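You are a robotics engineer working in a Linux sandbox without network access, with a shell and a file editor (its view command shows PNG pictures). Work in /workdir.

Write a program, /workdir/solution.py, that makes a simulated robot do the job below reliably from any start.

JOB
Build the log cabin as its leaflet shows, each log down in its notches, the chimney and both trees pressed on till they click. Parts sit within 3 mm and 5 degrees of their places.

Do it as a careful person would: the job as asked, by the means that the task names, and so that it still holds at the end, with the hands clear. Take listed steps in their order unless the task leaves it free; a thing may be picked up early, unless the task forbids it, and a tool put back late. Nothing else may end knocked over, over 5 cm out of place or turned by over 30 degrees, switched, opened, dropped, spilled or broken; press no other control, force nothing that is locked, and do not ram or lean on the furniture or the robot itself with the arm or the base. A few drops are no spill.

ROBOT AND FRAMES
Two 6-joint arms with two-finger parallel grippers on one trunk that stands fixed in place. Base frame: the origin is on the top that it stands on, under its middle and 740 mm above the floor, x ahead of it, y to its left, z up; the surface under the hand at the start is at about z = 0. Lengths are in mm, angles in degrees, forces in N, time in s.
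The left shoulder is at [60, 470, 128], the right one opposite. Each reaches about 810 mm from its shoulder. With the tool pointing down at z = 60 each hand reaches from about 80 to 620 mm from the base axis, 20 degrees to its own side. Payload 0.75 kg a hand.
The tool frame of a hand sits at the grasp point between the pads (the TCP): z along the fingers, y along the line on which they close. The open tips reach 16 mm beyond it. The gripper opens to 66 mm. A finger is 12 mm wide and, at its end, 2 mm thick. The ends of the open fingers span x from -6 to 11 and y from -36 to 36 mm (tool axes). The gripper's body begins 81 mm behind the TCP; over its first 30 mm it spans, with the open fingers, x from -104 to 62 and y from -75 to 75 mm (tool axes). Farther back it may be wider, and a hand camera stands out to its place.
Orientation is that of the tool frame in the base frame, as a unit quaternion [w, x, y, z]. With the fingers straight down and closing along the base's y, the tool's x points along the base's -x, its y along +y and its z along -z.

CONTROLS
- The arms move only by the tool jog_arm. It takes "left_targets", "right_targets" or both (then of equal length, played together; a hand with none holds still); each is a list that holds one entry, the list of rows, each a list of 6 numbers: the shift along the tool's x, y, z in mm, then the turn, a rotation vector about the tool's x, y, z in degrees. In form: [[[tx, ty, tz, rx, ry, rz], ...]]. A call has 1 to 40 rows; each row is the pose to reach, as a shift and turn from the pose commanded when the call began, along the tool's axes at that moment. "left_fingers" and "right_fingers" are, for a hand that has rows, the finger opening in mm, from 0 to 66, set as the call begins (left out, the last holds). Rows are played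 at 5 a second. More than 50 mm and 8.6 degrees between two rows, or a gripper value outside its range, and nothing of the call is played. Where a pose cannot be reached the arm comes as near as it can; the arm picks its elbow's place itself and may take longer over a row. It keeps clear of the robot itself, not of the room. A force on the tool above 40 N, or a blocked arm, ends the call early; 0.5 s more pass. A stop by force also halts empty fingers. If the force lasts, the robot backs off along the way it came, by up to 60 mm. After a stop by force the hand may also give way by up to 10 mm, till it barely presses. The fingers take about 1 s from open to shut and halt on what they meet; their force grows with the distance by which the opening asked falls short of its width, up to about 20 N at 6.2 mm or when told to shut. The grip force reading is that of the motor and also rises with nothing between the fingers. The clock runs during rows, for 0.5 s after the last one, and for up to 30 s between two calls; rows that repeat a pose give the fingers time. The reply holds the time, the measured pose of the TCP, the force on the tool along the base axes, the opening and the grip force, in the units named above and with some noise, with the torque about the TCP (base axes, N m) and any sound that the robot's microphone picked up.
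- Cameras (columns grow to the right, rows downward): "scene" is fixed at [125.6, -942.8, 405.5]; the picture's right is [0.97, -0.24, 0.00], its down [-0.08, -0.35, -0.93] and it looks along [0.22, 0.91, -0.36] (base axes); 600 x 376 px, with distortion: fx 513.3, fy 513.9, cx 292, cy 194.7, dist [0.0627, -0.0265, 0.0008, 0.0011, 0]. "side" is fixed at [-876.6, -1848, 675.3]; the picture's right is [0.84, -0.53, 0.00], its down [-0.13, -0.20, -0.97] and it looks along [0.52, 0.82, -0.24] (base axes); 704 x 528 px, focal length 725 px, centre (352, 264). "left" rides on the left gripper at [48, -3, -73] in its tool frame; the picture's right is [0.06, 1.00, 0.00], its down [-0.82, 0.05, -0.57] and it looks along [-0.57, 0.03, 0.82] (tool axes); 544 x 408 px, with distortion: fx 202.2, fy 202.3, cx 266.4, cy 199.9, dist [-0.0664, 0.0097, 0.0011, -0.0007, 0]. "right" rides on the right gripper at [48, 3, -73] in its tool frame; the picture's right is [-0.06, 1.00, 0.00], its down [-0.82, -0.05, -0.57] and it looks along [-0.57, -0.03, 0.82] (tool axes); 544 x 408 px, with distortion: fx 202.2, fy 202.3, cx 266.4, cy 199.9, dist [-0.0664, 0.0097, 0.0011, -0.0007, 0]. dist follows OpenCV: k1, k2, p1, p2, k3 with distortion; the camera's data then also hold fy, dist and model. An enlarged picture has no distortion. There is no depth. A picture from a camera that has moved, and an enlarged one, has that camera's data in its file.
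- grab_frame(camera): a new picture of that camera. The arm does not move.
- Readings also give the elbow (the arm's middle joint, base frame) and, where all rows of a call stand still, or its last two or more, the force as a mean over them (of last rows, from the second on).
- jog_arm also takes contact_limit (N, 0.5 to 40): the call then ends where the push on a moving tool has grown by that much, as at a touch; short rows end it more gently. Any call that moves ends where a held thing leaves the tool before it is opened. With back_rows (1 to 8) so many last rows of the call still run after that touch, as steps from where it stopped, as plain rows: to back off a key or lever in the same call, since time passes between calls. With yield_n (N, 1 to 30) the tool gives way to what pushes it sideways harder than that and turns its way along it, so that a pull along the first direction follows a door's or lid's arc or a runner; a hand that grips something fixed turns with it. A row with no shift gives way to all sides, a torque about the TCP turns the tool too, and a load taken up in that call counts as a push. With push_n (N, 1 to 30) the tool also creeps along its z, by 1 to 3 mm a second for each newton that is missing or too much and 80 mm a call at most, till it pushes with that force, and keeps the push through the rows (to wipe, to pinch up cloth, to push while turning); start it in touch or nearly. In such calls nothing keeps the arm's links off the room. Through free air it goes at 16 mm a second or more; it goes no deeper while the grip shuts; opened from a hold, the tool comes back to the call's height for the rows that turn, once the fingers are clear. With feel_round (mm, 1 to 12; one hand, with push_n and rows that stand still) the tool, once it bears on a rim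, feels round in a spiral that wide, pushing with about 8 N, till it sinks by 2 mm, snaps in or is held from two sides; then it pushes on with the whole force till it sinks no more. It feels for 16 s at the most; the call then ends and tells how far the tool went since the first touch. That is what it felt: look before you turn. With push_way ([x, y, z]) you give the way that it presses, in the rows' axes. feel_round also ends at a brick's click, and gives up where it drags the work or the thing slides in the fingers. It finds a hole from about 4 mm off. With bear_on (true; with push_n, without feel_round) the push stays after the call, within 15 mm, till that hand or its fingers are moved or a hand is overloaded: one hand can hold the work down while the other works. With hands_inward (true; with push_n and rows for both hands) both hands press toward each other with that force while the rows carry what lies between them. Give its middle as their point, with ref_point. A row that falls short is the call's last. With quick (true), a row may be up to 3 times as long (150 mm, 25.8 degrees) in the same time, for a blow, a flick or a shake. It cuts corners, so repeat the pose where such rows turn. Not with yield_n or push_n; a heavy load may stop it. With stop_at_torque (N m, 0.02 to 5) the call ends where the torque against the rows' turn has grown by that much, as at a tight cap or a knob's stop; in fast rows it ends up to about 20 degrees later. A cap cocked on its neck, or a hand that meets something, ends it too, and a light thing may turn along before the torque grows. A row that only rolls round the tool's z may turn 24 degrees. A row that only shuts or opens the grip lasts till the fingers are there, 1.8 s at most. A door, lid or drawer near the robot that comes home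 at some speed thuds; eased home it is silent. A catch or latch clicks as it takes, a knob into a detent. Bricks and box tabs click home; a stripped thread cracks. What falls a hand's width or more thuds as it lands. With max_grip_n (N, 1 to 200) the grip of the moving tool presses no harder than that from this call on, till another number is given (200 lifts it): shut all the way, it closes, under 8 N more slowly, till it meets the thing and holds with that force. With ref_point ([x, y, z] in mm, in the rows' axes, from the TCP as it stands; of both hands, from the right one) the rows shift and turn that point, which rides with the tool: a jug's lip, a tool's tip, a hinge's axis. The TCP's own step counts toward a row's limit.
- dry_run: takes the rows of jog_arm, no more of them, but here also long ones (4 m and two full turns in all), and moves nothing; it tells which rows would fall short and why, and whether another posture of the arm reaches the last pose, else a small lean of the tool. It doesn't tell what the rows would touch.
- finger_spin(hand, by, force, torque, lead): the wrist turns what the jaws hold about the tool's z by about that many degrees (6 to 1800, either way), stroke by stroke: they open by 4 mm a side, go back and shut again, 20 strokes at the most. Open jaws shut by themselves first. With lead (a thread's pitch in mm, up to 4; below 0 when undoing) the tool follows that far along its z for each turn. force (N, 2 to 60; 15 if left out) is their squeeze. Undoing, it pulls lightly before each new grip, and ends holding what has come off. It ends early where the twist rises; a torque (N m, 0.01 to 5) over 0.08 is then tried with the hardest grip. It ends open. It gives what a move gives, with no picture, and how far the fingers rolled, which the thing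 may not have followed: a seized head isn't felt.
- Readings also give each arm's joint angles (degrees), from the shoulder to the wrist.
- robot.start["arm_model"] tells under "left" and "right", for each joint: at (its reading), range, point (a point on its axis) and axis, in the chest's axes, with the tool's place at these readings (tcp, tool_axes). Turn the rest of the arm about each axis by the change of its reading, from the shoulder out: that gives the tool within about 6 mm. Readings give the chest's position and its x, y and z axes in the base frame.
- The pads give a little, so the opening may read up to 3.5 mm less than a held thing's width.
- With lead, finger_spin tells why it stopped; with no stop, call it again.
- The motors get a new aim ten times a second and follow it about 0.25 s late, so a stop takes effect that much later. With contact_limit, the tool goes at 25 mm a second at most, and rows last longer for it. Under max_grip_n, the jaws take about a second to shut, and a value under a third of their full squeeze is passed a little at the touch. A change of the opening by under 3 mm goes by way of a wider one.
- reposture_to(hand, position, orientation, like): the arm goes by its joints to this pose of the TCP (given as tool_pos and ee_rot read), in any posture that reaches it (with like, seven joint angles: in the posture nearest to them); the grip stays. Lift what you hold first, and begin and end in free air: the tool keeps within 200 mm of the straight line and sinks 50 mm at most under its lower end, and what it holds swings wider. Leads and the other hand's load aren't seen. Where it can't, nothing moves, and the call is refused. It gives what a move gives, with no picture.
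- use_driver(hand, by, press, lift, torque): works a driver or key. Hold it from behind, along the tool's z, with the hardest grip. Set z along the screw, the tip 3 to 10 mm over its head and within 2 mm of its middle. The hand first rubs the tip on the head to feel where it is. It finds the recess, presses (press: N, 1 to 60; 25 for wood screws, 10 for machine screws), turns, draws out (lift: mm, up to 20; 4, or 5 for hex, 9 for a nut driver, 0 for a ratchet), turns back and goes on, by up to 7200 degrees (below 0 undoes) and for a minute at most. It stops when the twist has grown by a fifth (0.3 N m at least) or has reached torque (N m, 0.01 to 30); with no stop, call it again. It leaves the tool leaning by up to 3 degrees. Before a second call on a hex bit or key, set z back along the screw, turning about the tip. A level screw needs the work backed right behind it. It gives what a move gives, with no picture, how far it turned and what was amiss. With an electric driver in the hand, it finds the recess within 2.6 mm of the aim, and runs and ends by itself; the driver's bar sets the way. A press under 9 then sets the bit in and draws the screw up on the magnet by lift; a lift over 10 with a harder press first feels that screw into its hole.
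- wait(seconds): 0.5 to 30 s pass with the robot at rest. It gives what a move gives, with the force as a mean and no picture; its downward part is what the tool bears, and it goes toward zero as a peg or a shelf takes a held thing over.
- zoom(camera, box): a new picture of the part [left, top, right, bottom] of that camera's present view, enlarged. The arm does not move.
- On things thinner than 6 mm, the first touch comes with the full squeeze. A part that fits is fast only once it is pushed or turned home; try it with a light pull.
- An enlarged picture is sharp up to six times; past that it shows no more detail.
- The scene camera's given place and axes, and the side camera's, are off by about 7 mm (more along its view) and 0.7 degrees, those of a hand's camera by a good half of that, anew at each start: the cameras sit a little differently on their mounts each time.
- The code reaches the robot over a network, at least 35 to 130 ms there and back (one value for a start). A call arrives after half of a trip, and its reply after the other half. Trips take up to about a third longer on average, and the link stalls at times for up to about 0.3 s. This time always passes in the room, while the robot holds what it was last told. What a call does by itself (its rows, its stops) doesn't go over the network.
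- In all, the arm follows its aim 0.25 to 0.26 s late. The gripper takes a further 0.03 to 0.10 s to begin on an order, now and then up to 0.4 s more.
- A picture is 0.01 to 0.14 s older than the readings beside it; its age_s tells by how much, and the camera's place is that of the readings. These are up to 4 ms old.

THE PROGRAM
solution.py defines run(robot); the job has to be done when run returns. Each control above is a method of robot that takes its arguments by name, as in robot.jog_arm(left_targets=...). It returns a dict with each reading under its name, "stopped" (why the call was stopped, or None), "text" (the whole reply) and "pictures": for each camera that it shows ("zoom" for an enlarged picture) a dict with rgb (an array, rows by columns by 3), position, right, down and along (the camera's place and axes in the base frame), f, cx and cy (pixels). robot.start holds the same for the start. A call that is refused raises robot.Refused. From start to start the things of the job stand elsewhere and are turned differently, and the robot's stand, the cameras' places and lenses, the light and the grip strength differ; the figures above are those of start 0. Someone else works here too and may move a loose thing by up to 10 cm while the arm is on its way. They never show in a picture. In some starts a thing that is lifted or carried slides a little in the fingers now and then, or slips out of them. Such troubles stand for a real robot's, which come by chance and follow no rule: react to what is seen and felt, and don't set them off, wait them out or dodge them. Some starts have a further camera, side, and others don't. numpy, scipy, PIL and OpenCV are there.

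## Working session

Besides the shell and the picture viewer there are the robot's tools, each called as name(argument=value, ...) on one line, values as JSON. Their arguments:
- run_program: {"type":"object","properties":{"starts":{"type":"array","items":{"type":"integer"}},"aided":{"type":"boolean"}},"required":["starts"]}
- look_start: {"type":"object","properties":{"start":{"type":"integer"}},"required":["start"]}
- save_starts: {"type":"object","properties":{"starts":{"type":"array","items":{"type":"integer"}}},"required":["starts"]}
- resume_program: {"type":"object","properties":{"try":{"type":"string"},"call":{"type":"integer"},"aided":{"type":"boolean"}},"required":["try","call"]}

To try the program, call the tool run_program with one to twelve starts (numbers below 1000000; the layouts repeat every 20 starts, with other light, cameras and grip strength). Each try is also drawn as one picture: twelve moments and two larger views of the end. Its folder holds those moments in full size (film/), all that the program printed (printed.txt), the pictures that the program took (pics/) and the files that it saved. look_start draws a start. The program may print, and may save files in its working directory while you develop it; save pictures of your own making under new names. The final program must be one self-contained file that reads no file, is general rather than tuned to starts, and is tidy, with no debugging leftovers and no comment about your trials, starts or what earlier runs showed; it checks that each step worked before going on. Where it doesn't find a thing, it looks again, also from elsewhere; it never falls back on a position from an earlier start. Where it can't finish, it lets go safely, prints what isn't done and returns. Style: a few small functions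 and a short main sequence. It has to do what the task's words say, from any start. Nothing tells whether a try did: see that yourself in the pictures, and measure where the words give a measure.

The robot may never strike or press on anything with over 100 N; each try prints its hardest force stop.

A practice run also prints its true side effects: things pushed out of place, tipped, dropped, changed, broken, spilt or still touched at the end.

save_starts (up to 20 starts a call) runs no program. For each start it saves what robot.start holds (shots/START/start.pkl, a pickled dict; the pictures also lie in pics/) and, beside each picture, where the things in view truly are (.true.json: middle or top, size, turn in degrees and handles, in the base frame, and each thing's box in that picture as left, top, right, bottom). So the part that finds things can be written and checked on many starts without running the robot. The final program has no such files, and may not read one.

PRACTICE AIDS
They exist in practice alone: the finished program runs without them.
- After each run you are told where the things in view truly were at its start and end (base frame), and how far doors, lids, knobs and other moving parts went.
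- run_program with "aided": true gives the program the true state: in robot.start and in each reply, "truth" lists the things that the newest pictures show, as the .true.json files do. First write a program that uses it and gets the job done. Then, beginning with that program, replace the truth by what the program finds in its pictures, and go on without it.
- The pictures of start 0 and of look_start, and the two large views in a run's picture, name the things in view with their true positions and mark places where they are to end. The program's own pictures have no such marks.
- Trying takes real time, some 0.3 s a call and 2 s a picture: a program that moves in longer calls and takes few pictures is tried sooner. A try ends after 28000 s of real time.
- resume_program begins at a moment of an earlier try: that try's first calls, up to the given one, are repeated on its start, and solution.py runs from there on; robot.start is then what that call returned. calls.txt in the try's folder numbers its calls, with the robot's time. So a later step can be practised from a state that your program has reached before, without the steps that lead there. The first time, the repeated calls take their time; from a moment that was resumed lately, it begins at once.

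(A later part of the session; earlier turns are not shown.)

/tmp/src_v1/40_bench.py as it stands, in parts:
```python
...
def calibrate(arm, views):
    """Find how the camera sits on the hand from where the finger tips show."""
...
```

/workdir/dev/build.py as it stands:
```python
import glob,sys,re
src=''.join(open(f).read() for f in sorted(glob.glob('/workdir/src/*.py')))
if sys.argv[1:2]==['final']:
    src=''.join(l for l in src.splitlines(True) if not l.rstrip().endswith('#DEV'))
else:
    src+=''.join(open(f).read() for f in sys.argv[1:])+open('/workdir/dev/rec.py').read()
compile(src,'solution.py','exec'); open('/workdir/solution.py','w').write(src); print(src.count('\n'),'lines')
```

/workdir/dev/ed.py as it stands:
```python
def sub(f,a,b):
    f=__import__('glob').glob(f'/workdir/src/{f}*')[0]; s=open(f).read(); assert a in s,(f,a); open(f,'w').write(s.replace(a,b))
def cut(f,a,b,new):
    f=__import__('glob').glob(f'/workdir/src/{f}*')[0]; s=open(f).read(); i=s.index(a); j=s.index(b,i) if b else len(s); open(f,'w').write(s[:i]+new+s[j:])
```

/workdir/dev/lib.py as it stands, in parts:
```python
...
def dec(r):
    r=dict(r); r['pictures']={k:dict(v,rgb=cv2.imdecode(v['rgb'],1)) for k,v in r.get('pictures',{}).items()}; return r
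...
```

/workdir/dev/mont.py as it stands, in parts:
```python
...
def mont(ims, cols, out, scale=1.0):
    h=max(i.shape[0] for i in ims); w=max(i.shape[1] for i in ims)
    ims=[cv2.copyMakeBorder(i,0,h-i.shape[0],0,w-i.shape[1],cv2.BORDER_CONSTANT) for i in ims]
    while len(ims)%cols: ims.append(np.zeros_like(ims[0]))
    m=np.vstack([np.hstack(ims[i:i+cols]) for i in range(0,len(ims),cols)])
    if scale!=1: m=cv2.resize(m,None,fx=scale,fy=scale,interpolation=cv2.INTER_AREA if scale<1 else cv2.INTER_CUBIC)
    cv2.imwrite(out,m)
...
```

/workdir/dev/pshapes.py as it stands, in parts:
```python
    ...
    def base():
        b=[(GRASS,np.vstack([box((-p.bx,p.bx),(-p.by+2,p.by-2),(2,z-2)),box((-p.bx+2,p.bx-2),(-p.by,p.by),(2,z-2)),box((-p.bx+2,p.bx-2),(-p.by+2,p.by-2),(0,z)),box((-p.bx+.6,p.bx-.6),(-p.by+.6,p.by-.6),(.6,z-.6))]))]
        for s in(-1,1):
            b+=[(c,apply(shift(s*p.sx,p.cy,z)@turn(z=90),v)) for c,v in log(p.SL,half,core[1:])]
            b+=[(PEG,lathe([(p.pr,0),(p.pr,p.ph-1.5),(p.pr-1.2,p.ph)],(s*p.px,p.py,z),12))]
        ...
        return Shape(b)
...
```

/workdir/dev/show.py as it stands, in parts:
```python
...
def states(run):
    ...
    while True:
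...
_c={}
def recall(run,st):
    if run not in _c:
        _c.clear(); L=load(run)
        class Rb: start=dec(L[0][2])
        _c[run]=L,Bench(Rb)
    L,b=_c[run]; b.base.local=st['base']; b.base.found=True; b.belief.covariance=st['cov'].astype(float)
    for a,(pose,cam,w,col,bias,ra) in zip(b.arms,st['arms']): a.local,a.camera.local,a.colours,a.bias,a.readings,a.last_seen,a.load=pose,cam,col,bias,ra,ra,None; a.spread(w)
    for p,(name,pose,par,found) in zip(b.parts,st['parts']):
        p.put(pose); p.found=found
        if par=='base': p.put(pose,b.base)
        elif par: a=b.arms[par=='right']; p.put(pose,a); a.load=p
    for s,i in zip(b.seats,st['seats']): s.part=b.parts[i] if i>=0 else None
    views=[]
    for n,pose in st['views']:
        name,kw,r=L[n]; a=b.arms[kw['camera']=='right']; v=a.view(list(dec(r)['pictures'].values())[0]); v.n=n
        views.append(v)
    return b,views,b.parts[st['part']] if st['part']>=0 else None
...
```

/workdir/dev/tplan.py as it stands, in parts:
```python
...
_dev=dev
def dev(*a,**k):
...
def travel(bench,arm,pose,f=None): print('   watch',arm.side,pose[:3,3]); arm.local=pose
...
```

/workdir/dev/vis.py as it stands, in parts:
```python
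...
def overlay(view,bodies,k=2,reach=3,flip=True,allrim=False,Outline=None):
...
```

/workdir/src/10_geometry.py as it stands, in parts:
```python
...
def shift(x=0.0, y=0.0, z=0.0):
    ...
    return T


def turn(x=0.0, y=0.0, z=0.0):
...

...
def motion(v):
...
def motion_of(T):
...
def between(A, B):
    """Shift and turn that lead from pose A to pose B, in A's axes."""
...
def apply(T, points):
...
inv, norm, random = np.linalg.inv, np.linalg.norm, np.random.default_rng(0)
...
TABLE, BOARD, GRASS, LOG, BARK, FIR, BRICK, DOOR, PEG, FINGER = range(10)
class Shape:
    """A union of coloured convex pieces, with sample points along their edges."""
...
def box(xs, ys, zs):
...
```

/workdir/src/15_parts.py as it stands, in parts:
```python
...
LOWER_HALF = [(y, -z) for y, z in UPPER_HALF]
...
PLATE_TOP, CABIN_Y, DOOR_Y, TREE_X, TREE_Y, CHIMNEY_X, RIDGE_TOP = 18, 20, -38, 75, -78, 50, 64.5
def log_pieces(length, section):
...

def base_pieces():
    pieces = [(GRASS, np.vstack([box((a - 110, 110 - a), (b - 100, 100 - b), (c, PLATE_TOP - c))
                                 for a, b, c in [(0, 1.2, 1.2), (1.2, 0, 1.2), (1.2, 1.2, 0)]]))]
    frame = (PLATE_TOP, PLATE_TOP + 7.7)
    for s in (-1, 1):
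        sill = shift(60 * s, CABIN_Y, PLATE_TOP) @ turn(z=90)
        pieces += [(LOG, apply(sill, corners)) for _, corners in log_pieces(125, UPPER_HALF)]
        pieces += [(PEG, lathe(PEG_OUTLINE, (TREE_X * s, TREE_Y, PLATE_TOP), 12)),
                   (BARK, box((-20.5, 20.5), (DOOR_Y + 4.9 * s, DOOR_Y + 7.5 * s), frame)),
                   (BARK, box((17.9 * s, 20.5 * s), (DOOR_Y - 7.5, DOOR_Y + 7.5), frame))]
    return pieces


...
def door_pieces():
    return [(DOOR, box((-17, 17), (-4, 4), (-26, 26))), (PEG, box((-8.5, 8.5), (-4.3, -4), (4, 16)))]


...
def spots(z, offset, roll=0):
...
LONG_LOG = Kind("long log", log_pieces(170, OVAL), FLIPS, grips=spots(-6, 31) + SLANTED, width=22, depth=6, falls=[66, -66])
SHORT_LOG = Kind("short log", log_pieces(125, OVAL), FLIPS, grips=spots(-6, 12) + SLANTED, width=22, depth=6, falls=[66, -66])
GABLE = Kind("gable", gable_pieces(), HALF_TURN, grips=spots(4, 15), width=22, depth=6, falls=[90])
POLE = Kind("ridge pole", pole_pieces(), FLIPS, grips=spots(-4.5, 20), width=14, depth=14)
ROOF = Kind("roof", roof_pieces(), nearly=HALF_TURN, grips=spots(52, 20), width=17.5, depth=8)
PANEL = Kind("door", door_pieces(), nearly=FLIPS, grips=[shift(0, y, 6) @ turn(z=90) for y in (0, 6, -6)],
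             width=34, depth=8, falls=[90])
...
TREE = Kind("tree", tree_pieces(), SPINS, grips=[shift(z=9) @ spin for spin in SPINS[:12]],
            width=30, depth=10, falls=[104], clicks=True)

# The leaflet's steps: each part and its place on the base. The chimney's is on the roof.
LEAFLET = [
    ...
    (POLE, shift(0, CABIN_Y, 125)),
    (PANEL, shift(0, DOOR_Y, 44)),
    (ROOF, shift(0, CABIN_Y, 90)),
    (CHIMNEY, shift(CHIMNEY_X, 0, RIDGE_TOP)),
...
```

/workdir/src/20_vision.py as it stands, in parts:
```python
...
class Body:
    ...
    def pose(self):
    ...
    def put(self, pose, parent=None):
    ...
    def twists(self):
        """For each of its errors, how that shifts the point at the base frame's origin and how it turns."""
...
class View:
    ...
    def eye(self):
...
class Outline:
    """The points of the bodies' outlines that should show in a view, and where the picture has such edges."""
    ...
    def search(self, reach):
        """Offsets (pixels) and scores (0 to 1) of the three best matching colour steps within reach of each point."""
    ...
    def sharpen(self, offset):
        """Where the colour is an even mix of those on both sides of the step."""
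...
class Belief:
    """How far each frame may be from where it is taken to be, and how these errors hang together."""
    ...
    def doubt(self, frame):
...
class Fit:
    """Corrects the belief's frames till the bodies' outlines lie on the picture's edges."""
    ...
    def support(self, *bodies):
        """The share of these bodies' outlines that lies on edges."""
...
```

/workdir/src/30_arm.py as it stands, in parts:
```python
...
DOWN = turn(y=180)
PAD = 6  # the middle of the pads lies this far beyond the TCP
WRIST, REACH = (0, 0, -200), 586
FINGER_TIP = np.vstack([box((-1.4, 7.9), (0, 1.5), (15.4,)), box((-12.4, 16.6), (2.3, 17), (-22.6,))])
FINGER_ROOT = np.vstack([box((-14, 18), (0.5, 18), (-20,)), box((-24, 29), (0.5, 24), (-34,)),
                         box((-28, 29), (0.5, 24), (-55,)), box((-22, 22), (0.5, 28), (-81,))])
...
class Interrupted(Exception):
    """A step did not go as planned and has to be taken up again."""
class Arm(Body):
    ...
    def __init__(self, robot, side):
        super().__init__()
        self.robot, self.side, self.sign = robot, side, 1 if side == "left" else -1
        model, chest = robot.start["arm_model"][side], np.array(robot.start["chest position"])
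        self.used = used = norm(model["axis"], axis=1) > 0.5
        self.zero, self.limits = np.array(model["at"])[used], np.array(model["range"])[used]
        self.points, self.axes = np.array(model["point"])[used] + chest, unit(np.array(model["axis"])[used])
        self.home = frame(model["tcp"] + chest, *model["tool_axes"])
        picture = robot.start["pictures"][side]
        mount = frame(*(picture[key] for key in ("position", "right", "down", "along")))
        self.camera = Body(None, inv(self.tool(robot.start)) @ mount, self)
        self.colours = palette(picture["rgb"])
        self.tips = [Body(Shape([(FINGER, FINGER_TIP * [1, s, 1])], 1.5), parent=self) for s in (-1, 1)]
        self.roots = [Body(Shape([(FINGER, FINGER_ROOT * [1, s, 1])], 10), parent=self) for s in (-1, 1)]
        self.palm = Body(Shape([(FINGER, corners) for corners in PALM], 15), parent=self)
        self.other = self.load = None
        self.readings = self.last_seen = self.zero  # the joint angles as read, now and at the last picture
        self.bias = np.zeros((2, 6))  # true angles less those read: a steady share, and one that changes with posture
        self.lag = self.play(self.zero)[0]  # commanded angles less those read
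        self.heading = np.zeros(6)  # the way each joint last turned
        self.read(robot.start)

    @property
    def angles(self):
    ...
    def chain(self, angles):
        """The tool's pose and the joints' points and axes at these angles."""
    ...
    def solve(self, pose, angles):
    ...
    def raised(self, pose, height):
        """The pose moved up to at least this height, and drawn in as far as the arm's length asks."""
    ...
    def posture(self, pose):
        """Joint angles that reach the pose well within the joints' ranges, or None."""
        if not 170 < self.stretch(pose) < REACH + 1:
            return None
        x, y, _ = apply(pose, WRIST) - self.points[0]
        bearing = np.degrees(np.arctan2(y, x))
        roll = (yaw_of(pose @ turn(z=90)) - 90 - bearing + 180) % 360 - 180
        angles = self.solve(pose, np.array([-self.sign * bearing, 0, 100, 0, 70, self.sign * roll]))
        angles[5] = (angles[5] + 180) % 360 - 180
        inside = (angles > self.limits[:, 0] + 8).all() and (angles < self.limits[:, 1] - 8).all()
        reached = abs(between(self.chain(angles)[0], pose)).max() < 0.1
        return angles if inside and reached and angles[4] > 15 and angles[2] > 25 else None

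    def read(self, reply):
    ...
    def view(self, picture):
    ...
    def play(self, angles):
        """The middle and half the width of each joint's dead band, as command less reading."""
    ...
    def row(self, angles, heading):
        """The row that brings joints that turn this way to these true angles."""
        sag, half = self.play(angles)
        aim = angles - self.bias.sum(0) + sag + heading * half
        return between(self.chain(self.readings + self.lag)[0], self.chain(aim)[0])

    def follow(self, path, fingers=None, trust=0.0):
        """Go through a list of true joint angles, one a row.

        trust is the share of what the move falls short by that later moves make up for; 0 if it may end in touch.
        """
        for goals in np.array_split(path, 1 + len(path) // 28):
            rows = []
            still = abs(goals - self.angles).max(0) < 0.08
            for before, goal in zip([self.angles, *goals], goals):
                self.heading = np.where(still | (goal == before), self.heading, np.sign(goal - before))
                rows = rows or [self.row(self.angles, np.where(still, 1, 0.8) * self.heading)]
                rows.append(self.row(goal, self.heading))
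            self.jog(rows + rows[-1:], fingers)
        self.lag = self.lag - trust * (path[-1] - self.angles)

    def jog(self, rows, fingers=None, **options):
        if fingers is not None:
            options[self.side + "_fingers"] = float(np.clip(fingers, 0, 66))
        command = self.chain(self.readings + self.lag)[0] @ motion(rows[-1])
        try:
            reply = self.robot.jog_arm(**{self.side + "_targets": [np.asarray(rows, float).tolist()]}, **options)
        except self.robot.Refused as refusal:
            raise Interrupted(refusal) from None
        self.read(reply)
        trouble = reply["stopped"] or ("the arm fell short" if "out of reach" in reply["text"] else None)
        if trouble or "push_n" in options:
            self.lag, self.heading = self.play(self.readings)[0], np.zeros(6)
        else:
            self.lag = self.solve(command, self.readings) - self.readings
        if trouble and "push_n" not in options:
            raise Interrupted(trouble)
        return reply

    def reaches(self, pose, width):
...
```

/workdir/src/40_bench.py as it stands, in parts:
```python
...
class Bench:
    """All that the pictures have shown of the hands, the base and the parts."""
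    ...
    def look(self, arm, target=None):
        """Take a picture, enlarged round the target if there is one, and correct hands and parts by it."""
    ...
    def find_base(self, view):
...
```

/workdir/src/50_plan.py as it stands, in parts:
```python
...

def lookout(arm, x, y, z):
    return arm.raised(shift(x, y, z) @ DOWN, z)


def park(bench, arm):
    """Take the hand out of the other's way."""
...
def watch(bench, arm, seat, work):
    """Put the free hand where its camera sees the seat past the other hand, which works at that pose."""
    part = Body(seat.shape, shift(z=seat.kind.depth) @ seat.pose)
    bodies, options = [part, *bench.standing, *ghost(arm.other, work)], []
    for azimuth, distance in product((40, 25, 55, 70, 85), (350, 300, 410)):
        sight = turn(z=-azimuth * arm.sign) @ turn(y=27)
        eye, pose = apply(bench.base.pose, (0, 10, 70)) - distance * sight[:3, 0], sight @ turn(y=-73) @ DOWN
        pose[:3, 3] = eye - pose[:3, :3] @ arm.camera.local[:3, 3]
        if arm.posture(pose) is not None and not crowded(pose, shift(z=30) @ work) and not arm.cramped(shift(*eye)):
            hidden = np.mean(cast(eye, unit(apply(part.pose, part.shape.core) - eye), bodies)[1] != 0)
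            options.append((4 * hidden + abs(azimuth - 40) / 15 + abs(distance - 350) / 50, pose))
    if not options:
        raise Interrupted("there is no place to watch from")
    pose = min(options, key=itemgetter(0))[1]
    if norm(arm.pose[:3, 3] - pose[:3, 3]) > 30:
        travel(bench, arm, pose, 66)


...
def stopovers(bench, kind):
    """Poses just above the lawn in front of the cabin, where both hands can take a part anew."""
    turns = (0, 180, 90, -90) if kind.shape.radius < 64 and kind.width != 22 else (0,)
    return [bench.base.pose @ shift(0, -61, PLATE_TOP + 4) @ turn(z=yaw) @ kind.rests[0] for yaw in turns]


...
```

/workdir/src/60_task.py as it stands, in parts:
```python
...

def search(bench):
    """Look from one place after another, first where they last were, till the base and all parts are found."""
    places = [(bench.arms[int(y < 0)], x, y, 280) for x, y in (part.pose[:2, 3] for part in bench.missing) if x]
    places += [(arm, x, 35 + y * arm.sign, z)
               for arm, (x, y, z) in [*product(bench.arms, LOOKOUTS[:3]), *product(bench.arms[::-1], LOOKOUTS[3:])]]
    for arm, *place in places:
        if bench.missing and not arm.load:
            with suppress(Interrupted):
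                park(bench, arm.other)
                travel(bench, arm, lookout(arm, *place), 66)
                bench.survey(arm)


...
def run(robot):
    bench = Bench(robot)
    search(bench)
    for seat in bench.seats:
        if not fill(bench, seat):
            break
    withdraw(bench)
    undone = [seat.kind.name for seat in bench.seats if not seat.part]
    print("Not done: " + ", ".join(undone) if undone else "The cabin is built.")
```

View /tmp/m.png

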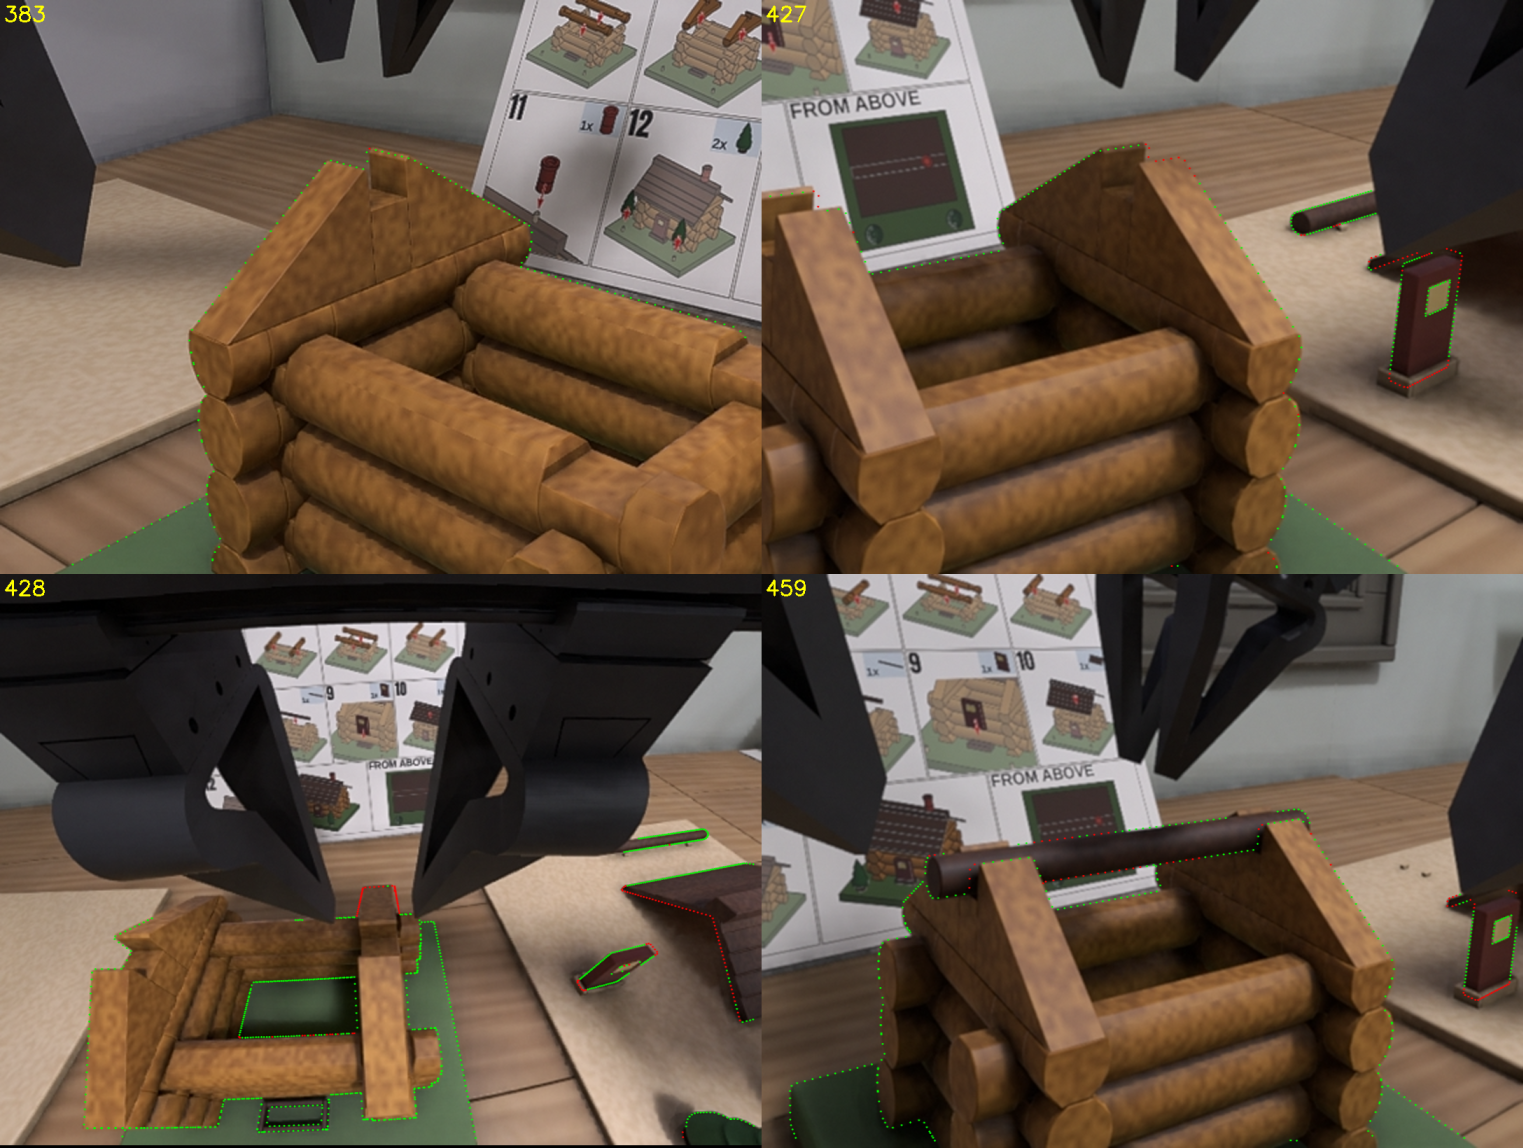

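```bash
cd /workdir && cat > dev/calib.py <<'E'
# linear calibration of shape parameters: calib(runs, kind, make(p)->pieces, p0, which states)
def calib(runs,kind,make,p0,pick,iters=3,slack=(3,3,3,3,3,3)):
    p=np.array(p0,float)
    for it in range(iters):
        H=np.eye(len(p))/4; g=np.zeros(len(p)); sh=Shape(make(p),2); sups=[]
        D=[Shape(make(p+.2*e),50) for e in np.eye(len(p))]
        for run in runs:
            S=states(run)
            for st in S:
                if not pick(st): continue
                b,(v,),_=recall(run,st); L=_c[run][0]; vs=[v]
                if L[v.n-1][0]=='zoom': vs.append(b.arms[L[v.n-1][1]['camera']=='right'].view(list(dec(L[v.n-1][2])['pictures'].values())[0]))
                for q in b.parts:
                    if q.kind is kind: q.shape=sh
                for part in [q for q in b.parts if q.kind is kind and q.found and norm(q.pose[:3,3]-v.eye)<230]:
                    part.put(part.pose)
                    for w in vs: w.grippers=[x for x in w.grippers if x is not part]
                    bel=Belief({part:slack})
                    for w in vs: f=Fit(w,[part],bel,b.known,(10,5,0)); sups.append(f.support(part))
                    A=[];r=[]
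                    for w in vs:
                        o=Outline(w,[part],b.known)
                        if len(o.points)<10: continue
                        off,sc=o.search(1.5+3*o.tolerance); off=o.sharpen(off[:,0]); loc=apply(inv(part.pose),o.points); gl=o.gradient@part.pose[:3,:3]
                        # displacement of an edge point: interpolate the corners' displacement along its edge
                        J=np.zeros((len(loc),len(p))); C=sh.corners; dC=np.array([(d.corners-C)/.2 for d in D]); best=np.full(len(loc),1e9); k0=0
                        for h in sh.hulls:
                            for i in range(len(h)):
                                for j in range(i):
                                    e=h[j]-h[i]; t=((loc-h[i])@e/(e@e+1e-9)).clip(0,1); d=norm(h[i]+t[:,None]*e-loc,axis=1); m=d<best; best[m]=d[m]
                                    J[m]=np.einsum('pnk,nk->np',dC[:,k0+i,None]*(1-t[m,None])+dC[:,k0+j,None]*t[m,None],gl[m])
                            k0+=len(h)
                        wt=np.sqrt(sc[:,0]*o.length/12/(1+(off/o.tolerance/1.5)**2))/o.tolerance
                        A.append(np.c_[J,np.c_[o.gradient,np.cross(o.points,o.gradient)]@part.twists().T]*wt[:,None]); r.append(off*wt)
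                    if not A: continue
                    A=np.vstack(A); r=np.concatenate(r); n=len(p); M=A.T@A; M[n:,n:]+=np.eye(6)/4; y=A.T@r; K=M[:n,n:]@inv(M[n:,n:])
                    H+=M[:n,:n]-K@M[n:,:n]; g+=y[:n]-K@y[n:]
        p+=np.linalg.solve(H,g); print(len(sups),'support',np.mean(sups).round(3),np.min(sups).round(2),'p',p,'sd',np.sqrt(np.diag(inv(H))))
E
cat > /tmp/p5.py <<'E'
import sys; sys.argv=['x']
exec(open('/workdir/dev/show.py').read()); exec(open('/workdir/dev/calib.py').read())
def make(p):
    t,top,end,sw,sb=p
    cheek = np.array([(x, y, z) for x, z in [(sw, 0), (sw, top), (62.5, end), (62.5, 0)] for y in (-t, t)])
    return log_pieces(125, LOWER_HALF+[(10,4)]) + [(LOG, cheek), (LOG, cheek * [-1, 1, 1]),(LOG, box((-sw, sw), (-t, t), (0, sb)))]
calib(['015_start4','015_start1'],GABLE,make,[9.5,42.7,4.5,8,29.3],lambda st: 355<st['n']<490 and st['n']%3==0,2)
E
OMP_NUM_THREADS=1 python3 /tmp/p5.py; grep -v -e inspect -e settle -e travel runs/015_start5/dev.txt | cut -c1-130 | sed -n '1,200p' | grep -e FOUND -e look -e INTERR -e GRIP -e STOP -e roof| head -50
```

```text
49 support 0.864 0.0 p [ 9.34 42.85  5.13  8.35 29.26] sd [0.04 0.16 0.13 0.11 0.35]
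49 support 0.884 0.0 p [ 9.26 42.92  5.54  8.44 29.36] sd [0.04 0.15 0.13 0.1  0.32]
   4    6 FOUND long log 1.00 [240 291 20.8] 79.94 1.00
   5    6 FOUND long log 0.94 [293 282 20.5] -100.07 1.00
   6    6 FOUND long log 1.00 [346 273 19.9] -100.10 1.00
   7    6 FOUND short log 0.97 [272 469 19.9] 79.84 1.00
   8    6 FOUND short log 0.98 [325 460 19.9] 79.82 1.00
  10   12 look left [-1.25 .75 .31 -.03 -.03 3.91] base 0.45 835 all 0.79 2681 surprise 6 base:0.45
  11   12 FOUND short log 0.99 [245 481 21.4] -104.17 1.00
  12   12 FOUND gable 1.00 [456 429 21.4] 76.35 1.00
  13   12 FOUND short log 0.96 [397 443 20.9] 76.43 1.00
  15   16 look left [1.91 .92 -.15 -.08 .25 -.39] base 0.22 498 all 0.59 2638 surprise 12 base:0.22 short log:0.56 gable:0.57
  16   16 FOUND long log 0.94 [411 279 20.4] 75.66 0.57
  17   16 FOUND long log 0.98 [461 267 21.5] -103.47 1.00
  22   23 look right [51.3 27.7 3.57 -.13 1.58 6.71] base 0.97 886 all 0.89 1409 surprise 66
  23   23 FOUND gable 0.99 [372 -159 18.4] 86.22 1.00
  24   23 FOUND tree 1.00 [127 -199 9.1] 36.23 1.00
  25   23 FOUND tree 1.00 [130 -125 9.18] 24.45 1.00
  26   23 FOUND chimney 1.00 [124 -273 9.57] -52.40 1.00
  27   23 FOUND door 0.97 [236 -131 33.6] -93.21 1.00
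  29   28 look right [-.83 -1.17 .13 .06 .08 -.34] base 0.04 831 all 0.04 1242 surprise 0 base:0.04 gable:0.01 door:0.13
  30   28   guess roof 0.70 0.70 1097 0.52 [326 -297 10.8] 86.82 1.00
  30   28 FOUND roof 0.70 [321 -297 10.9] -93.67 1.00
  31   28 FOUND ridge pole 0.69 [446 -309 16.2] 85.83 1.00
  32   28 FOUND door 1.00 [319 -102 26.5] -92.87 1.00
  34   32 look right [.37 .20 -1.08 -.11 -.21 -.09] base 0.00 530 all 0.25 1045 surprise 2 base:0.00 door:0.11 roof:0.45
  35   32 FOUND gable 0.95 [460 -97.5 13.8] 86.84 1.00
  37   36 look right [5.83 10.9 3.63 -.27 -.48 -1.1] base 0.39 1050 all 0.24 2082 surprise 50 base:0.39 long log:0.06 long log:0.1
  38   36 FOUND gable 0.99 [388 -101 19.6] 87.65 1.00
  41   40 look right [.28 -.09 .80 .09 .12 -.03] base 0.02 344 all 0.04 728 surprise 0 base:0.02 gable:0.10
  42   40 FOUND gable 0.98 [403 -156 21.6] 86.65 1.00
  43   40 FOUND door 0.97 [269 -127 28.6] -93.00 1.00
  45   44 look right [.08 -.38 .51 .14 .11 -.07] base 0.01 305 all 0.04 698 surprise 0 base:0.01 gable:0.03 door:0.14
  46   44   guess roof 0.68 0.68 1019 0.48 [358 -294 9.97] 86.85 1.00
  46   44 FOUND roof 0.68 [358 -294 9.93] -93.18 1.00
  47   44 FOUND door 0.82 [352 -113 31.7] -94.95 1.00
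  49   48 look left [-1.66 -3.69 -.45 .46 -.85 .45] base 0.21 1274 all 0.42 3123 surprise 31 base:0.21 gable:0.04 door:0.00 roof:0
```

```bash
cd /workdir && grep "guess base" runs/015_start5/dev.txt | head -8; cat > /tmp/p3.py <<'E'
import sys; sys.argv=['x']
exec(open('/workdir/dev/show.py').read())
run='015_start5'; S=states(run); ims=[]
for n,m in [(8,3),(10,10)]:
    st=dict([s for s in S if s['n']==n][-1]); st['views']=[(m,None)]; b,(v,),_=recall(run,st); print(motion_of(b.base.pose),b.arms[0].bias.sum(0),b.belief.doubt(b.arms[0])[:6])
    ims.append(overlay(v,b.known,k=2,Outline=Outline))
mont(ims,2,'/tmp/m.png',.7)
st=states('014_start5')[-1]; print([a[4].sum(0) for a in st['arms']])
E
OMP_NUM_THREADS=1 python3 /tmp/p3.py
```

```text
   3    6   guess base 0.34 0.37 888 0.27 [352 27.8 2.62] -7.46 1.00
   3    6   guess base 0.74 0.74 1028 0.53 [344 39.4 .48] 82.22 1.00
   3    6   guess base 0.32 0.36 762 0.55 [353 25.6 -5.82] 172.14 1.00
   3    6   guess base 0.99 0.99 1044 0.61 [344 39 -.73] -97.80 1.00
  10   12   guess base 0.98 0.98 1032 0.28 [290 35.5 -.61] -101.91 1.00
  10   12   guess base 0.30 0.30 1091 -0.11 [297 22.4 -31.8] -12.54 1.00
  10   12   guess base 0.68 0.68 1053 0.58 [290 35 -1.23] 77.99 1.00
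  10   12   guess base 0.32 0.32 1037 -0.06 [297 23 -31.4] 167.47 1.00
[348.71  29.88   0.    -0.    -0.   -98.06] [-0.    0.18  0.12  0.08 -1.38 -0.28] [1.19 0.54 0.65 0.58 0.58 3.8 ]
[ 342.87   24.74    0.     -0.     -0.   -101.91] [-0.21  0.33  0.04  0.05 -1.47 -4.4 ] [1.08 0.44 0.47 0.4  0.45 0.79]
[array([ 0.39,  0.06,  0.13, -0.05, -1.51,  7.89]), array([-0.35, -0.35, -0.41, -0.64,  1.79, -1.15])]
```

View /tmp/m.png

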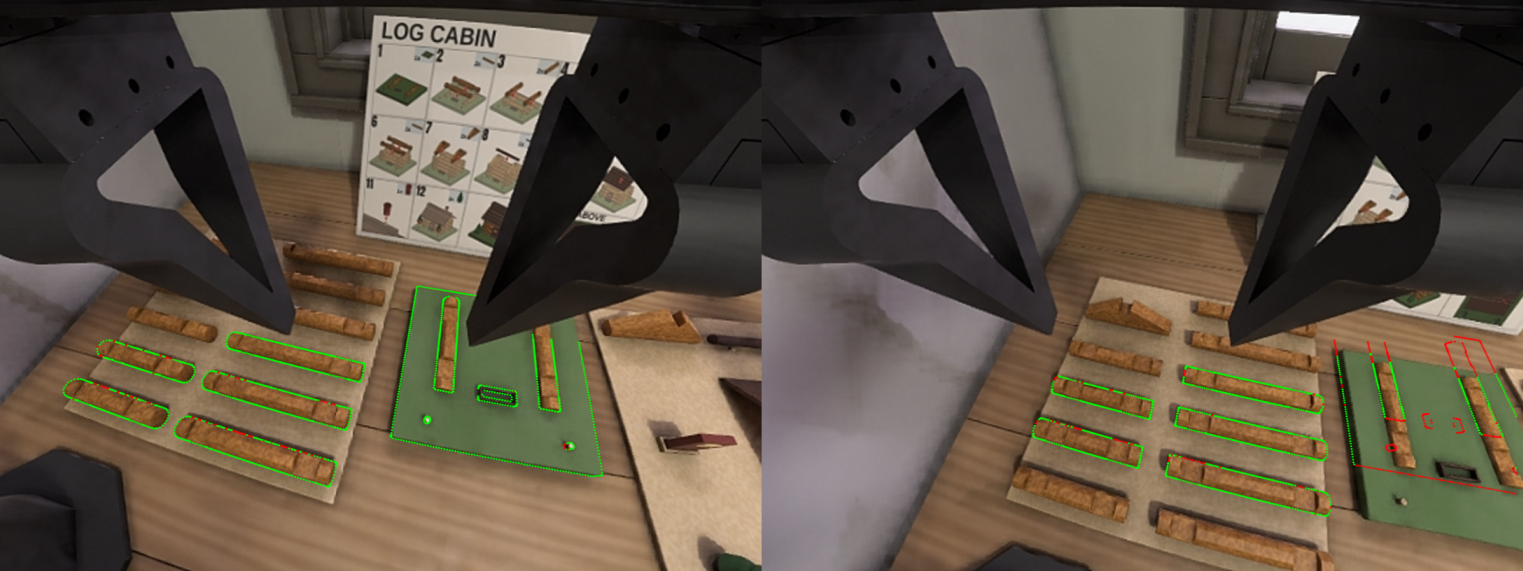

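```bash
cd /workdir && cat > /tmp/e.py <<'E'
exec(open('/workdir/dev/ed.py').read())
cut('15','    cheek = np.array','def base_pieces','''    cheek = np.array([(x, y, z) for x, z in [(8.4, 0), (8.4, 43), (62.5, 5.6), (62.5, 0)] for y in (-9.3, 9.3)])
    plate = [cheek, cheek * [-1, 1, 1], box((-8.4, 8.4), (-9.3, 9.3), (0, 29.4))]
    return log_pieces(125, LOWER_HALF + [(10, 4)]) + [(LOG, corners) for corners in plate]


''')
sub('15','box((-8.5, 8.5), (-4.3, -4), (4, 16))','box((-8, 8), (-4.3, -4), (6.7, 19))')
sub('15','grips=spots(4, 15), width=22','grips=spots(8, 15), width=19')
cut('15','# The leaflet','    (PANEL, shift(0, DOOR_Y','''
def layer(kind, z):
    if kind is LONG_LOG:
        return [(kind, shift(0, CABIN_Y + y, z)) for y in (37.5, -37.5)]
    return [(kind, shift(x, CABIN_Y, z) @ turn(z=90)) for x in (-60, 60)]


# The leaflet's steps: each part and its place on the base. The chimney's is on the roof.
LEAFLET = [
    *layer(LONG_LOG, 29.9), *layer(SHORT_LOG, 41.7), *layer(LONG_LOG, 53.5), *layer(SHORT_LOG, 65.4),
    *layer(LONG_LOG, 77.3), *layer(GABLE, 89.3),
    (POLE, shift(0, CABIN_Y, 126)),
''')
sub('15','(ROOF, shift(0, CABIN_Y, 90))','(ROOF, shift(0, CABIN_Y, 89.3))')
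sub('50','if kind.shape.radius < 64 and kind.width != 22 else (0,)','if kind is PANEL else (0,)')
# arm: command instead of lag
sub('30',"        self.lag = self.play(self.zero)[0]  # commanded angles less those read\n","")
sub('30',"        self.read(robot.start)\n","        self.read(robot.start)\n        self.command = self.readings + self.play(self.readings)[0]  # the angles that the motors aim at\n")
sub('30',"between(self.chain(self.readings + self.lag)[0], self.chain(aim)[0])","between(self.chain(self.command)[0], self.chain(aim)[0])")
sub('30',"self.lag = self.lag - trust","self.command = self.command - trust")
sub('30',"command = self.chain(self.readings + self.lag)[0] @ motion(rows[-1])","aim = self.chain(self.command)[0] @ motion(rows[-1])")
cut('30',"        self.read(reply)\n        trouble","        return reply\n",'''        self.read(reply)
        self.other.read(reply)
        self.command = self.solve(aim, self.readings)
        fell_short = "out of reach" in reply["text"]
        for arm in [self, self.other] if reply["stopped"] else [self] if fell_short or "push_n" in options else []:
            arm.command = arm.readings
        if (reply["stopped"] or fell_short) and "push_n" not in options:
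            raise Interrupted(reply["stopped"] or "the arm fell short")
''')
sub('30','''        reached = abs(between(self.chain(angles)[0], pose)).max() < 0.1
        return angles if inside and reached and angles[4] > 15 and angles[2] > 25 else None
''','''        reached, points, _ = self.chain(angles)
        tucked = abs(points[2, 1]) < ELBOW_ROOM and angles[4] > 15 and angles[2] > 25
        return angles if inside and tucked and abs(between(reached, pose)).max() < 0.1 else None
''')
sub('30',"WRIST, REACH = (0, 0, -200), 586\n","WRIST, REACH = (0, 0, -200), 586\nELBOW_ROOM = 545  # farther out to the side there may be a wall\n")
sub('50',"product((40, 25, 55, 70, 85), (350, 300, 410))","product((40, 30, 20, 10, 55, 70, 85), (350, 300, 410), (73, 60))")
sub('50',"for azimuth, distance in","for azimuth, distance, pitch in")
sub('50',"turn(y=-73)","turn(y=-pitch)")
sub('50',"abs(distance - 350) / 50, pose)","abs(distance - 350) / 50 + (73 - pitch) / 10, pose)")
sub('50','''def lookout(arm, x, y, z):
    return arm.raised(shift(x, y, z) @ DOWN, z)''','''def lookout(arm, x, y, z, yaw=0):
    return arm.raised(shift(x, y, z) @ turn(z=yaw) @ DOWN, z)''')
sub('60','def search(bench):','''def calibrate(bench, arm):
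    """Learn the errors of the arm's joints from views of the base that differ more and more."""
    bench.base.found = False
    for x, y, z, yaw in [(290, 70, 270, 0), (290, 130, 270, 0), (300, 170, 230, -50)]:
        with suppress(Interrupted):
            park(bench, arm.other)
            travel(bench, arm, lookout(arm, x, 35 + y * arm.sign, z, yaw * arm.sign), 66)
            view = bench.look(arm).view
            if not bench.base.found:
                bench.find_base(view)
    dev('BIAS', arm.bias.sum(0), bench.belief.doubt(arm)[:6])  #DEV


def search(bench):''')
sub('60','''    bench = Bench(robot)
    search''','''    bench = Bench(robot)
    for arm in bench.arms[::-1]:
        calibrate(bench, arm)
    search''')
E
python3 /tmp/e.py; cat > dev/x1.py <<'E'

_bi = Bench.__init__
def _b2(self, robot):
    _bi(self, robot); self.seats = [s for s in self.seats if s.kind in (PANEL, TREE)]
Bench.__init__ = _b2
E
OMP_NUM_THREADS=1 python3 dev/tplan.py 1 | grep -e watch -e PLAN | cut -c1-60 | tail -15; python3 dev/build.py dev/x1.py
```

```text
   watch right [ 125.49 -115.75  211.29]
PLAN gable 0.40 left hold [3.25 .00 23.4] z [.00 -.00 -1] x 
PLAN gable 0.30 right hold [3.25 .00 23.4] z [.00 -.00 -1] x
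   watch left [102.96 148.56 208.3 ]
PLAN ridge pole 2.24 right hold [-1 .00 12.7] z [.04 .34 -.9
PLAN door 7.41 right hold [.00 1 23.2] z [.34 -.04 -.94] x [
   watch left [ 56.66 175.29 235.54]
PLAN roof 2.19 right hold [-1 .00 69.2] z [.04 .34 -.94] x [
   watch left [102.96 148.56 208.3 ]
PLAN chimney 0.91 right hold [-2.09 .56 28.5] z [.07 .16 -.9
   watch left [159.79 151.87 185.6 ]
PLAN tree 4.88 right hold [2.91 -5.04 23] z [.46 .20 -.87] x
   watch left [278.87 258.93 208.3 ]
PLAN tree 1.54 right hold [-.00 -4.24 24.4] z [.17 -.02 -.98
   watch left [ 35.91 131.43 235.54]
1413 lines
```

run_program(starts=[5,6], aided=true)

```text
start 5: the program ran to its end; ended at 267 s after 152 calls; force stops 0; side effects: none; picture: runs/016_start5/film.png
truly, at the start (base frame, mm): cabin base middle [360.0, 43.0, 15.0], turned -90.0 degrees; long log middle [217.0, 286.0, 21.0], turned -92.0 degrees; long log middle [270.0, 285.0, 21.0], turned -92.0 degrees; short log middle [222.0, 466.0, 21.0], turned -92.0 degrees; short log middle [275.0, 464.0, 21.0], turned -92.0 degrees; long log middle [323.0, 283.0, 21.0], turned -92.0 degrees; long log middle [376.0, 281.0, 21.0], turned -92.0 degrees; short log middle [328.0, 463.0, 21.0], turned -92.0 degrees; short log middle [381.0, 461.0, 21.0], turned -92.0 degrees; long log middle [429.0, 279.0, 21.0], turned -92.0 degrees; long log middle [482.0, 278.0, 21.0], turned -92.0 degrees; gable middle [442.0, 459.0, 37.0], turned -92.0 degrees; gable middle [447.0, -170.0, 37.0], turned -85.0 degrees; ridge pole middle [461.0, -339.0, 16.0], turned -85.0 degrees; cabin door panel middle [305.0, -162.0, 35.0], turned -85.0 degrees; cabin roof middle [336.0, -345.0, 46.0], turned -85.0 degrees
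truly, at the end (base frame, mm): cabin base middle [357.0, 39.0, 15.0], turned -89.0 degrees; long log middle [217.0, 286.0, 21.0], turned -92.0 degrees; long log middle [270.0, 285.0, 21.0], turned -92.0 degrees; short log middle [222.0, 466.0, 21.0], turned -92.0 degrees; short log middle [275.0, 464.0, 21.0], turned -92.0 degrees; long log middle [323.0, 283.0, 21.0], turned -92.0 degrees; long log middle [376.0, 281.0, 21.0], turned -92.0 degrees; short log middle [328.0, 463.0, 21.0], turned -92.0 degrees; short log middle [381.0, 461.0, 21.0], turned -92.0 degrees; long log middle [429.0, 279.0, 21.0], turned -92.0 degrees; long log middle [482.0, 278.0, 21.0], turned -92.0 degrees; gable middle [442.0, 459.0, 37.0], turned -92.0 degrees; gable middle [447.0, -170.0, 37.0], turned -85.0 degrees; ridge pole middle [461.0, -339.0, 16.0], turned -85.0 degrees; cabin door panel middle [318.0, 39.0, 44.0], turned -89.0 degrees; cabin roof middle [336.0, -345.0, 46.0], turned -85.0 degrees
The cabin is built.

start 6: the program ran to its end; ended at 137 s after 106 calls; force stops 0; side effects: none; picture: runs/016_start6/film.png
truly, at the start (base frame, mm): cabin base middle [372.0, 37.0, 15.0], turned -92.0 degrees; long log middle [215.0, 279.0, 21.0], turned -85.0 degrees; long log middle [267.0, 284.0, 21.0], turned -85.0 degrees; short log middle [199.0, 459.0, 21.0], turned -85.0 degrees; short log middle [252.0, 463.0, 21.0], turned -85.0 degrees; long log middle [320.0, 289.0, 21.0], turned -85.0 degrees; long log middle [373.0, 293.0, 21.0], turned -85.0 degrees; short log middle [304.0, 468.0, 21.0], turned -85.0 degrees; short log middle [357.0, 473.0, 21.0], turned -85.0 degrees; long log middle [426.0, 298.0, 21.0], turned -85.0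 degrees; long log middle [479.0, 303.0, 21.0], turned -85.0 degrees; gable middle [418.0, 478.0, 37.0], turned -85.0 degrees; gable middle [455.0, -174.0, 37.0], turned -89.0 degrees; ridge pole middle [458.0, -344.0, 16.0], turned -89.0 degrees; cabin door panel middle [315.0, -156.0, 35.0], turned -89.0 degrees; cabin roof middle [332.0, -341.0, 46.0], turned -89.0 degrees
truly, at the end (base frame, mm): cabin base middle [372.0, 37.0, 15.0], turned -92.0 degrees; long log middle [215.0, 279.0, 21.0], turned -85.0 degrees; long log middle [267.0, 284.0, 21.0], turned -85.0 degrees; short log middle [199.0, 459.0, 21.0], turned -85.0 degrees; short log middle [252.0, 463.0, 21.0], turned -85.0 degrees; long log middle [320.0, 289.0, 21.0], turned -85.0 degrees; long log middle [373.0, 293.0, 21.0], turned -85.0 degrees; short log middle [304.0, 468.0, 21.0], turned -85.0 degrees; short log middle [357.0, 473.0, 21.0], turned -85.0 degrees; long log middle [426.0, 298.0, 21.0], turned -85.0 degrees; long log middle [479.0, 303.0, 21.0], turned -85.0 degrees; gable middle [418.0, 478.0, 37.0], turned -85.0 degrees; gable middle [455.0, -174.0, 37.0], turned -89.0 degrees; ridge pole middle [458.0, -344.0, 16.0], turned -89.0 degrees; cabin door panel middle [335.0, 39.0, 44.0], turned -92.0 degrees; cabin roof middle [332.0, -341.0, 46.0], turned -89.0 degrees
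  86  106 INTERRUPTED stopped in row 14 (left hand): the arm was blocked (arm near the other arm); the commanded pose is now the measured one
  88  108 INTERRUPTED the arm fell short
  90  110 INTERRUPTED the arm fell short
  92  112 INTERRUPTED the arm fell short
  94  114 INTERRUPTED the arm fell short
  96  116 INTERRUPTED the arm fell short
  98  118 INTERRUPTED the arm fell short
Not done: tree, tree
```

```bash
cd /workdir && grep BIAS runs/016*/dev.txt; sed -n '/PLAN door/,$p' runs/016_start5/dev.txt | grep -v -e guess -e look -e inspect -e settle | sed -e "s/'[a-z]*_\(ee_rot\|joint angles\|elbow\|wrist_torque\)[^']*', //g" -e 's/"[a-z]* joints allow[^"]*"//' | cut -c1-520; sed -n '/PLAN tree/,$p' runs/016_start6/dev.txt | head -5 | cut -c1-200;  grep -e DOWN -e PLACED runs/016_start6/dev.txt
```

```text
runs/016_start5/dev.txt:   7    9 BIAS [.02 -.01 .08 -.72 1.68 -.46] [1.19 .47 .66 .41 .57 1.79]
runs/016_start5/dev.txt:  14   21 BIAS [.01 .23 -.03 -.42 -1.39 7.26] [1.19 .50 .64 .43 .57 1.51]
runs/016_start6/dev.txt:   7    9 BIAS [.01 .10 .15 -3.01 .87 .25] [1.2 .47 .65 .40 .57 1.93]
runs/016_start6/dev.txt:  14   21 BIAS [.00 -.01 -.14 -.31 -1.76 -.50] [1.2 .51 .64 .42 .59 1.38]
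  45   46 PLAN door 3.16 right hold [.00 1 23.2] z [.34 -.00 -.94] x [-.94 .01 -.34] [59 8 116 -23 46 70] [69 44 55 -19 74 73]
  45   46 travel right [308 -165 124] height 124.07
  53   59 GRIPPED 32.90 [.14 -.47 .91 .15 -.26 .37]
  54   60 travel left [141 181 239] height 238.61
  55   64 travel right [327 40.2 99.3] height 83.75
  61   70 OVER [-1.31 -.58 6.13 .58 -.18 -.27]
  66   76 OVER [.02 1.89 .34 .31 .08 .13]
  71   84 OVER [-.15 -.19 -.35 -.03 -.00 -.14]
  74   86 DOWN [-.13 .12 -.21 .13 .11 .00]
  78   89 PLACED door [-.52 -.17 -.56 -.01 -.04 .51]
  78   89 PLAN tree 3.61 right hold [.16 -.09 26.3] z [.25 .43 -.87] x [-.44 -.75 -.50] [78 -2 139 -48 31 88] [71 42 67 -8 42 16]
  78   89 travel right [200 -175 137] height 106.49
  86  104 GRIPPED 28.60 [.49 -.60 .25 .20 .15 .11]
  87  106 travel left [304 246 212] height 211.53
  88  111 travel right [285 114 78.8] height 61.83
  94  116 OVER [-.88 2.25 4.34 .10 .12 -.22]
  99  124 OVER [.74 .04 1.66 .02 .10 .06]
 100  127 STOP stopped in row 10 (right hand): it sank and bears again, or is held from two sides; the commanded pose is now the measured one
 100  127 SOUND heard: snap
 100  127 PUSH 10 [-.14 -.36 -.17 .10 .43 .01] stopped in row 10 (right hand): it sank and bears again, or is held from two sides; the commanded pose is now the measured one ['time_s: 126.7', 'right_tool_pos: [278.8, 119.9, 47.8]', 'right_force: [1.1, 5.5, 1.9]', 'right_mean force: [0.0, 1.65, 8.35]', 'right_width: 28.6', 'right_finger_force: 25.8', , 'the right tool went since the first touch: [-0.3, -0.1, -0.9]', 'heard: snap', 'stopped in row 10 (right hand): it sank and bears again, or is held from two sides; t
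 101  142 STOP stopped in row 10 (right hand): it sank and bears again, or is held from two sides; the commanded pose is now the measured one
 101  142 PUSH 18 [-1.27 .31 -1.52 1.72 2.93 -.18] stopped in row 10 (right hand): it sank and bears again, or is held from two sides; the commanded pose is now the measured one ['time_s: 141.5', 'right_tool_pos: [278.6, 119.7, 46.5]', 'right_force: [-1.5, -3.2, -3.2]', 'right_mean force: [1.28, -1.87, 11.32]', 'right_width: 28.6', 'right_finger_force: 25.9', , 'the right tool went since the first touch: [-0.4, -0.1, -1.4]', 'stopped in row 10 (right hand): it sank and bears again, or is held from two sides; the co
 102  160 STOP stopped in row 10 (right hand): it sank and bears again, or is held from two sides; the commanded pose is now the measured one
 102  160 SOUND heard: pop
 102  160 PUSH 26 [-3.9 .57 -7.88 .63 1.35 -.71] stopped in row 10 (right hand): it sank and bears again, or is held from two sides; the commanded pose is now the measured one ['time_s: 160.4', 'right_tool_pos: [279.4, 123.2, 40.1]', 'right_force: [2.2, 7.2, 2.9]', 'right_mean force: [-0.66, -2.73, 13.24]', 'right_width: 26.7', 'right_finger_force: 26.6', , 'the right tool went since the first touch: [0.7, 2.5, -6.4]', 'heard: pop', 'stopped in row 10 (right hand): it sank and bears again, or is held from two sides
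 104  160 DOWN [-3.45 .59 -6.08 .65 1.35 -1.09]
 108  164 PLACED tree [-2.28 1.18 -4.36 3.56 1.08 -1.28]
 108  164 PLAN tree 0.37 right hold [-2.81 1.62 24.4] z [.00 .00 -1] x [-.50 -.87 -.00] [56 -4 135 .00 49 3] [63 32 79 .00 69 3]
 108  164 travel right [207 -248 137] height 126.72
 118  183 GRIPPED 28.40 [1.31 .85 1.21 .25 .38 .07]
 119  185 travel left [359 257 211] height 211.29
 120  187 travel right [285 -35 76.2] height 57.16
 126  192 OVER [.75 .57 4.71 -.10 .27 .02]
 131  199 OVER [2.1 1.55 .85 .27 .22 -.05]
 136  207 OVER [.76 1.76 -.07 -.22 .03 .07]
 141  214 OVER [-1.16 -.44 -.88 .01 .34 -.00]
 142  219 STOP stopped in row 10 (right hand): it sank and bears again, or is held from two sides; the commanded pose is now the measured one
 142  219 SOUND heard: snap
 142  219 PUSH 10 [.88 -.68 .26 .44 1.4 .05] stopped in row 10 (right hand): it sank and bears again, or is held from two sides; the commanded pose is now the measured one ['time_s: 219.4', 'right_tool_pos: [280.1, -28.9, 42.2]', 'right_force: [1.1, 0.5, -0.2]', 'right_mean force: [5.11, 9.42, 10.86]', 'right_width: 28.4', 'right_finger_force: 26.0', , 'the right tool went since the first touch: [-0.4, -3.3, -9.9]', 'heard: snap', 'stopped in row 10 (right hand): it sank and bears again, or is held from two sides; 
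 143  236 STOP stopped in row 10 (right hand): it sank and bears again, or is held from two sides; the commanded pose is now the measured one
 143  236 PUSH 18 [2.86 -1.14 -.97 1.9 3.02 .07] stopped in row 10 (right hand): it sank and bears again, or is held from two sides; the commanded pose is now the measured one ['time_s: 236.4', 'right_tool_pos: [279.1, -31.6, 41.2]', 'right_force: [0.8, 0.3, 1.1]', 'right_mean force: [0.31, -2.87, 11.6]', 'right_width: 28.4', 'right_finger_force: 26.4', , 'the right tool went since the first touch: [-1.5, -3.1, -0.9]', 'stopped in row 10 (right hand): it sank and bears again, or is held from two sides; the commande
 144  254 STOP stopped in row 10 (right hand): it sank and bears again, or is held from two sides; the commanded pose is now the measured one
 144  254 PUSH 26 [2.38 -.53 -2.71 3.13 4.12 -.11] stopped in row 10 (right hand): it sank and bears again, or is held from two sides; the commanded pose is now the measured one ['time_s: 253.8', 'right_tool_pos: [279.2, -31.6, 39.6]', 'right_force: [1.0, 0.1, -1.1]', 'right_mean force: [0.2, -4.63, 12.67]', 'right_width: 28.4', 'right_finger_force: 25.5', , 'the right tool went since the first touch: [0.1, -0.1, -1.7]', 'stopped in row 10 (right hand): it sank and bears again, or is held from two sides; the comman
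 146  254 DOWN [.54 -.01 -.40 .45 .04 -.91]
 150  258 PLACED tree [.46 -.36 -.12 .02 .08 -.94]
 150  258 travel left [280 340 290] height 216.31
 151  263 travel right [280 -340 290] height 131.93
  76   83 PLAN tree 3.36 left hold [-.13 -.13 26.3] z [.34 -.37 -.87] x [-.58 .64 -.50] [76 47 58 5 45 -10] [59 9 122 -16 20 24]
  76   83 travel right [280 -340 290] height 106.86
  77   90 travel left [210 -162 136] height 136.26
  79   94 look left [-1.64 -.90 -.08 .07 -.34 .17] base 0.00 0 all 0.94 855 surprise 4
  81   96 look left [-.22 .16 -.03 .06 -.04 -.15] base 0.00 0 all 0.92 719 surprise 2
  72   80 DOWN [-.43 1.1 -.34 -.05 .02 .24]
  76   83 PLACED door [-.51 .84 -.60 .12 -.15 .32]
```

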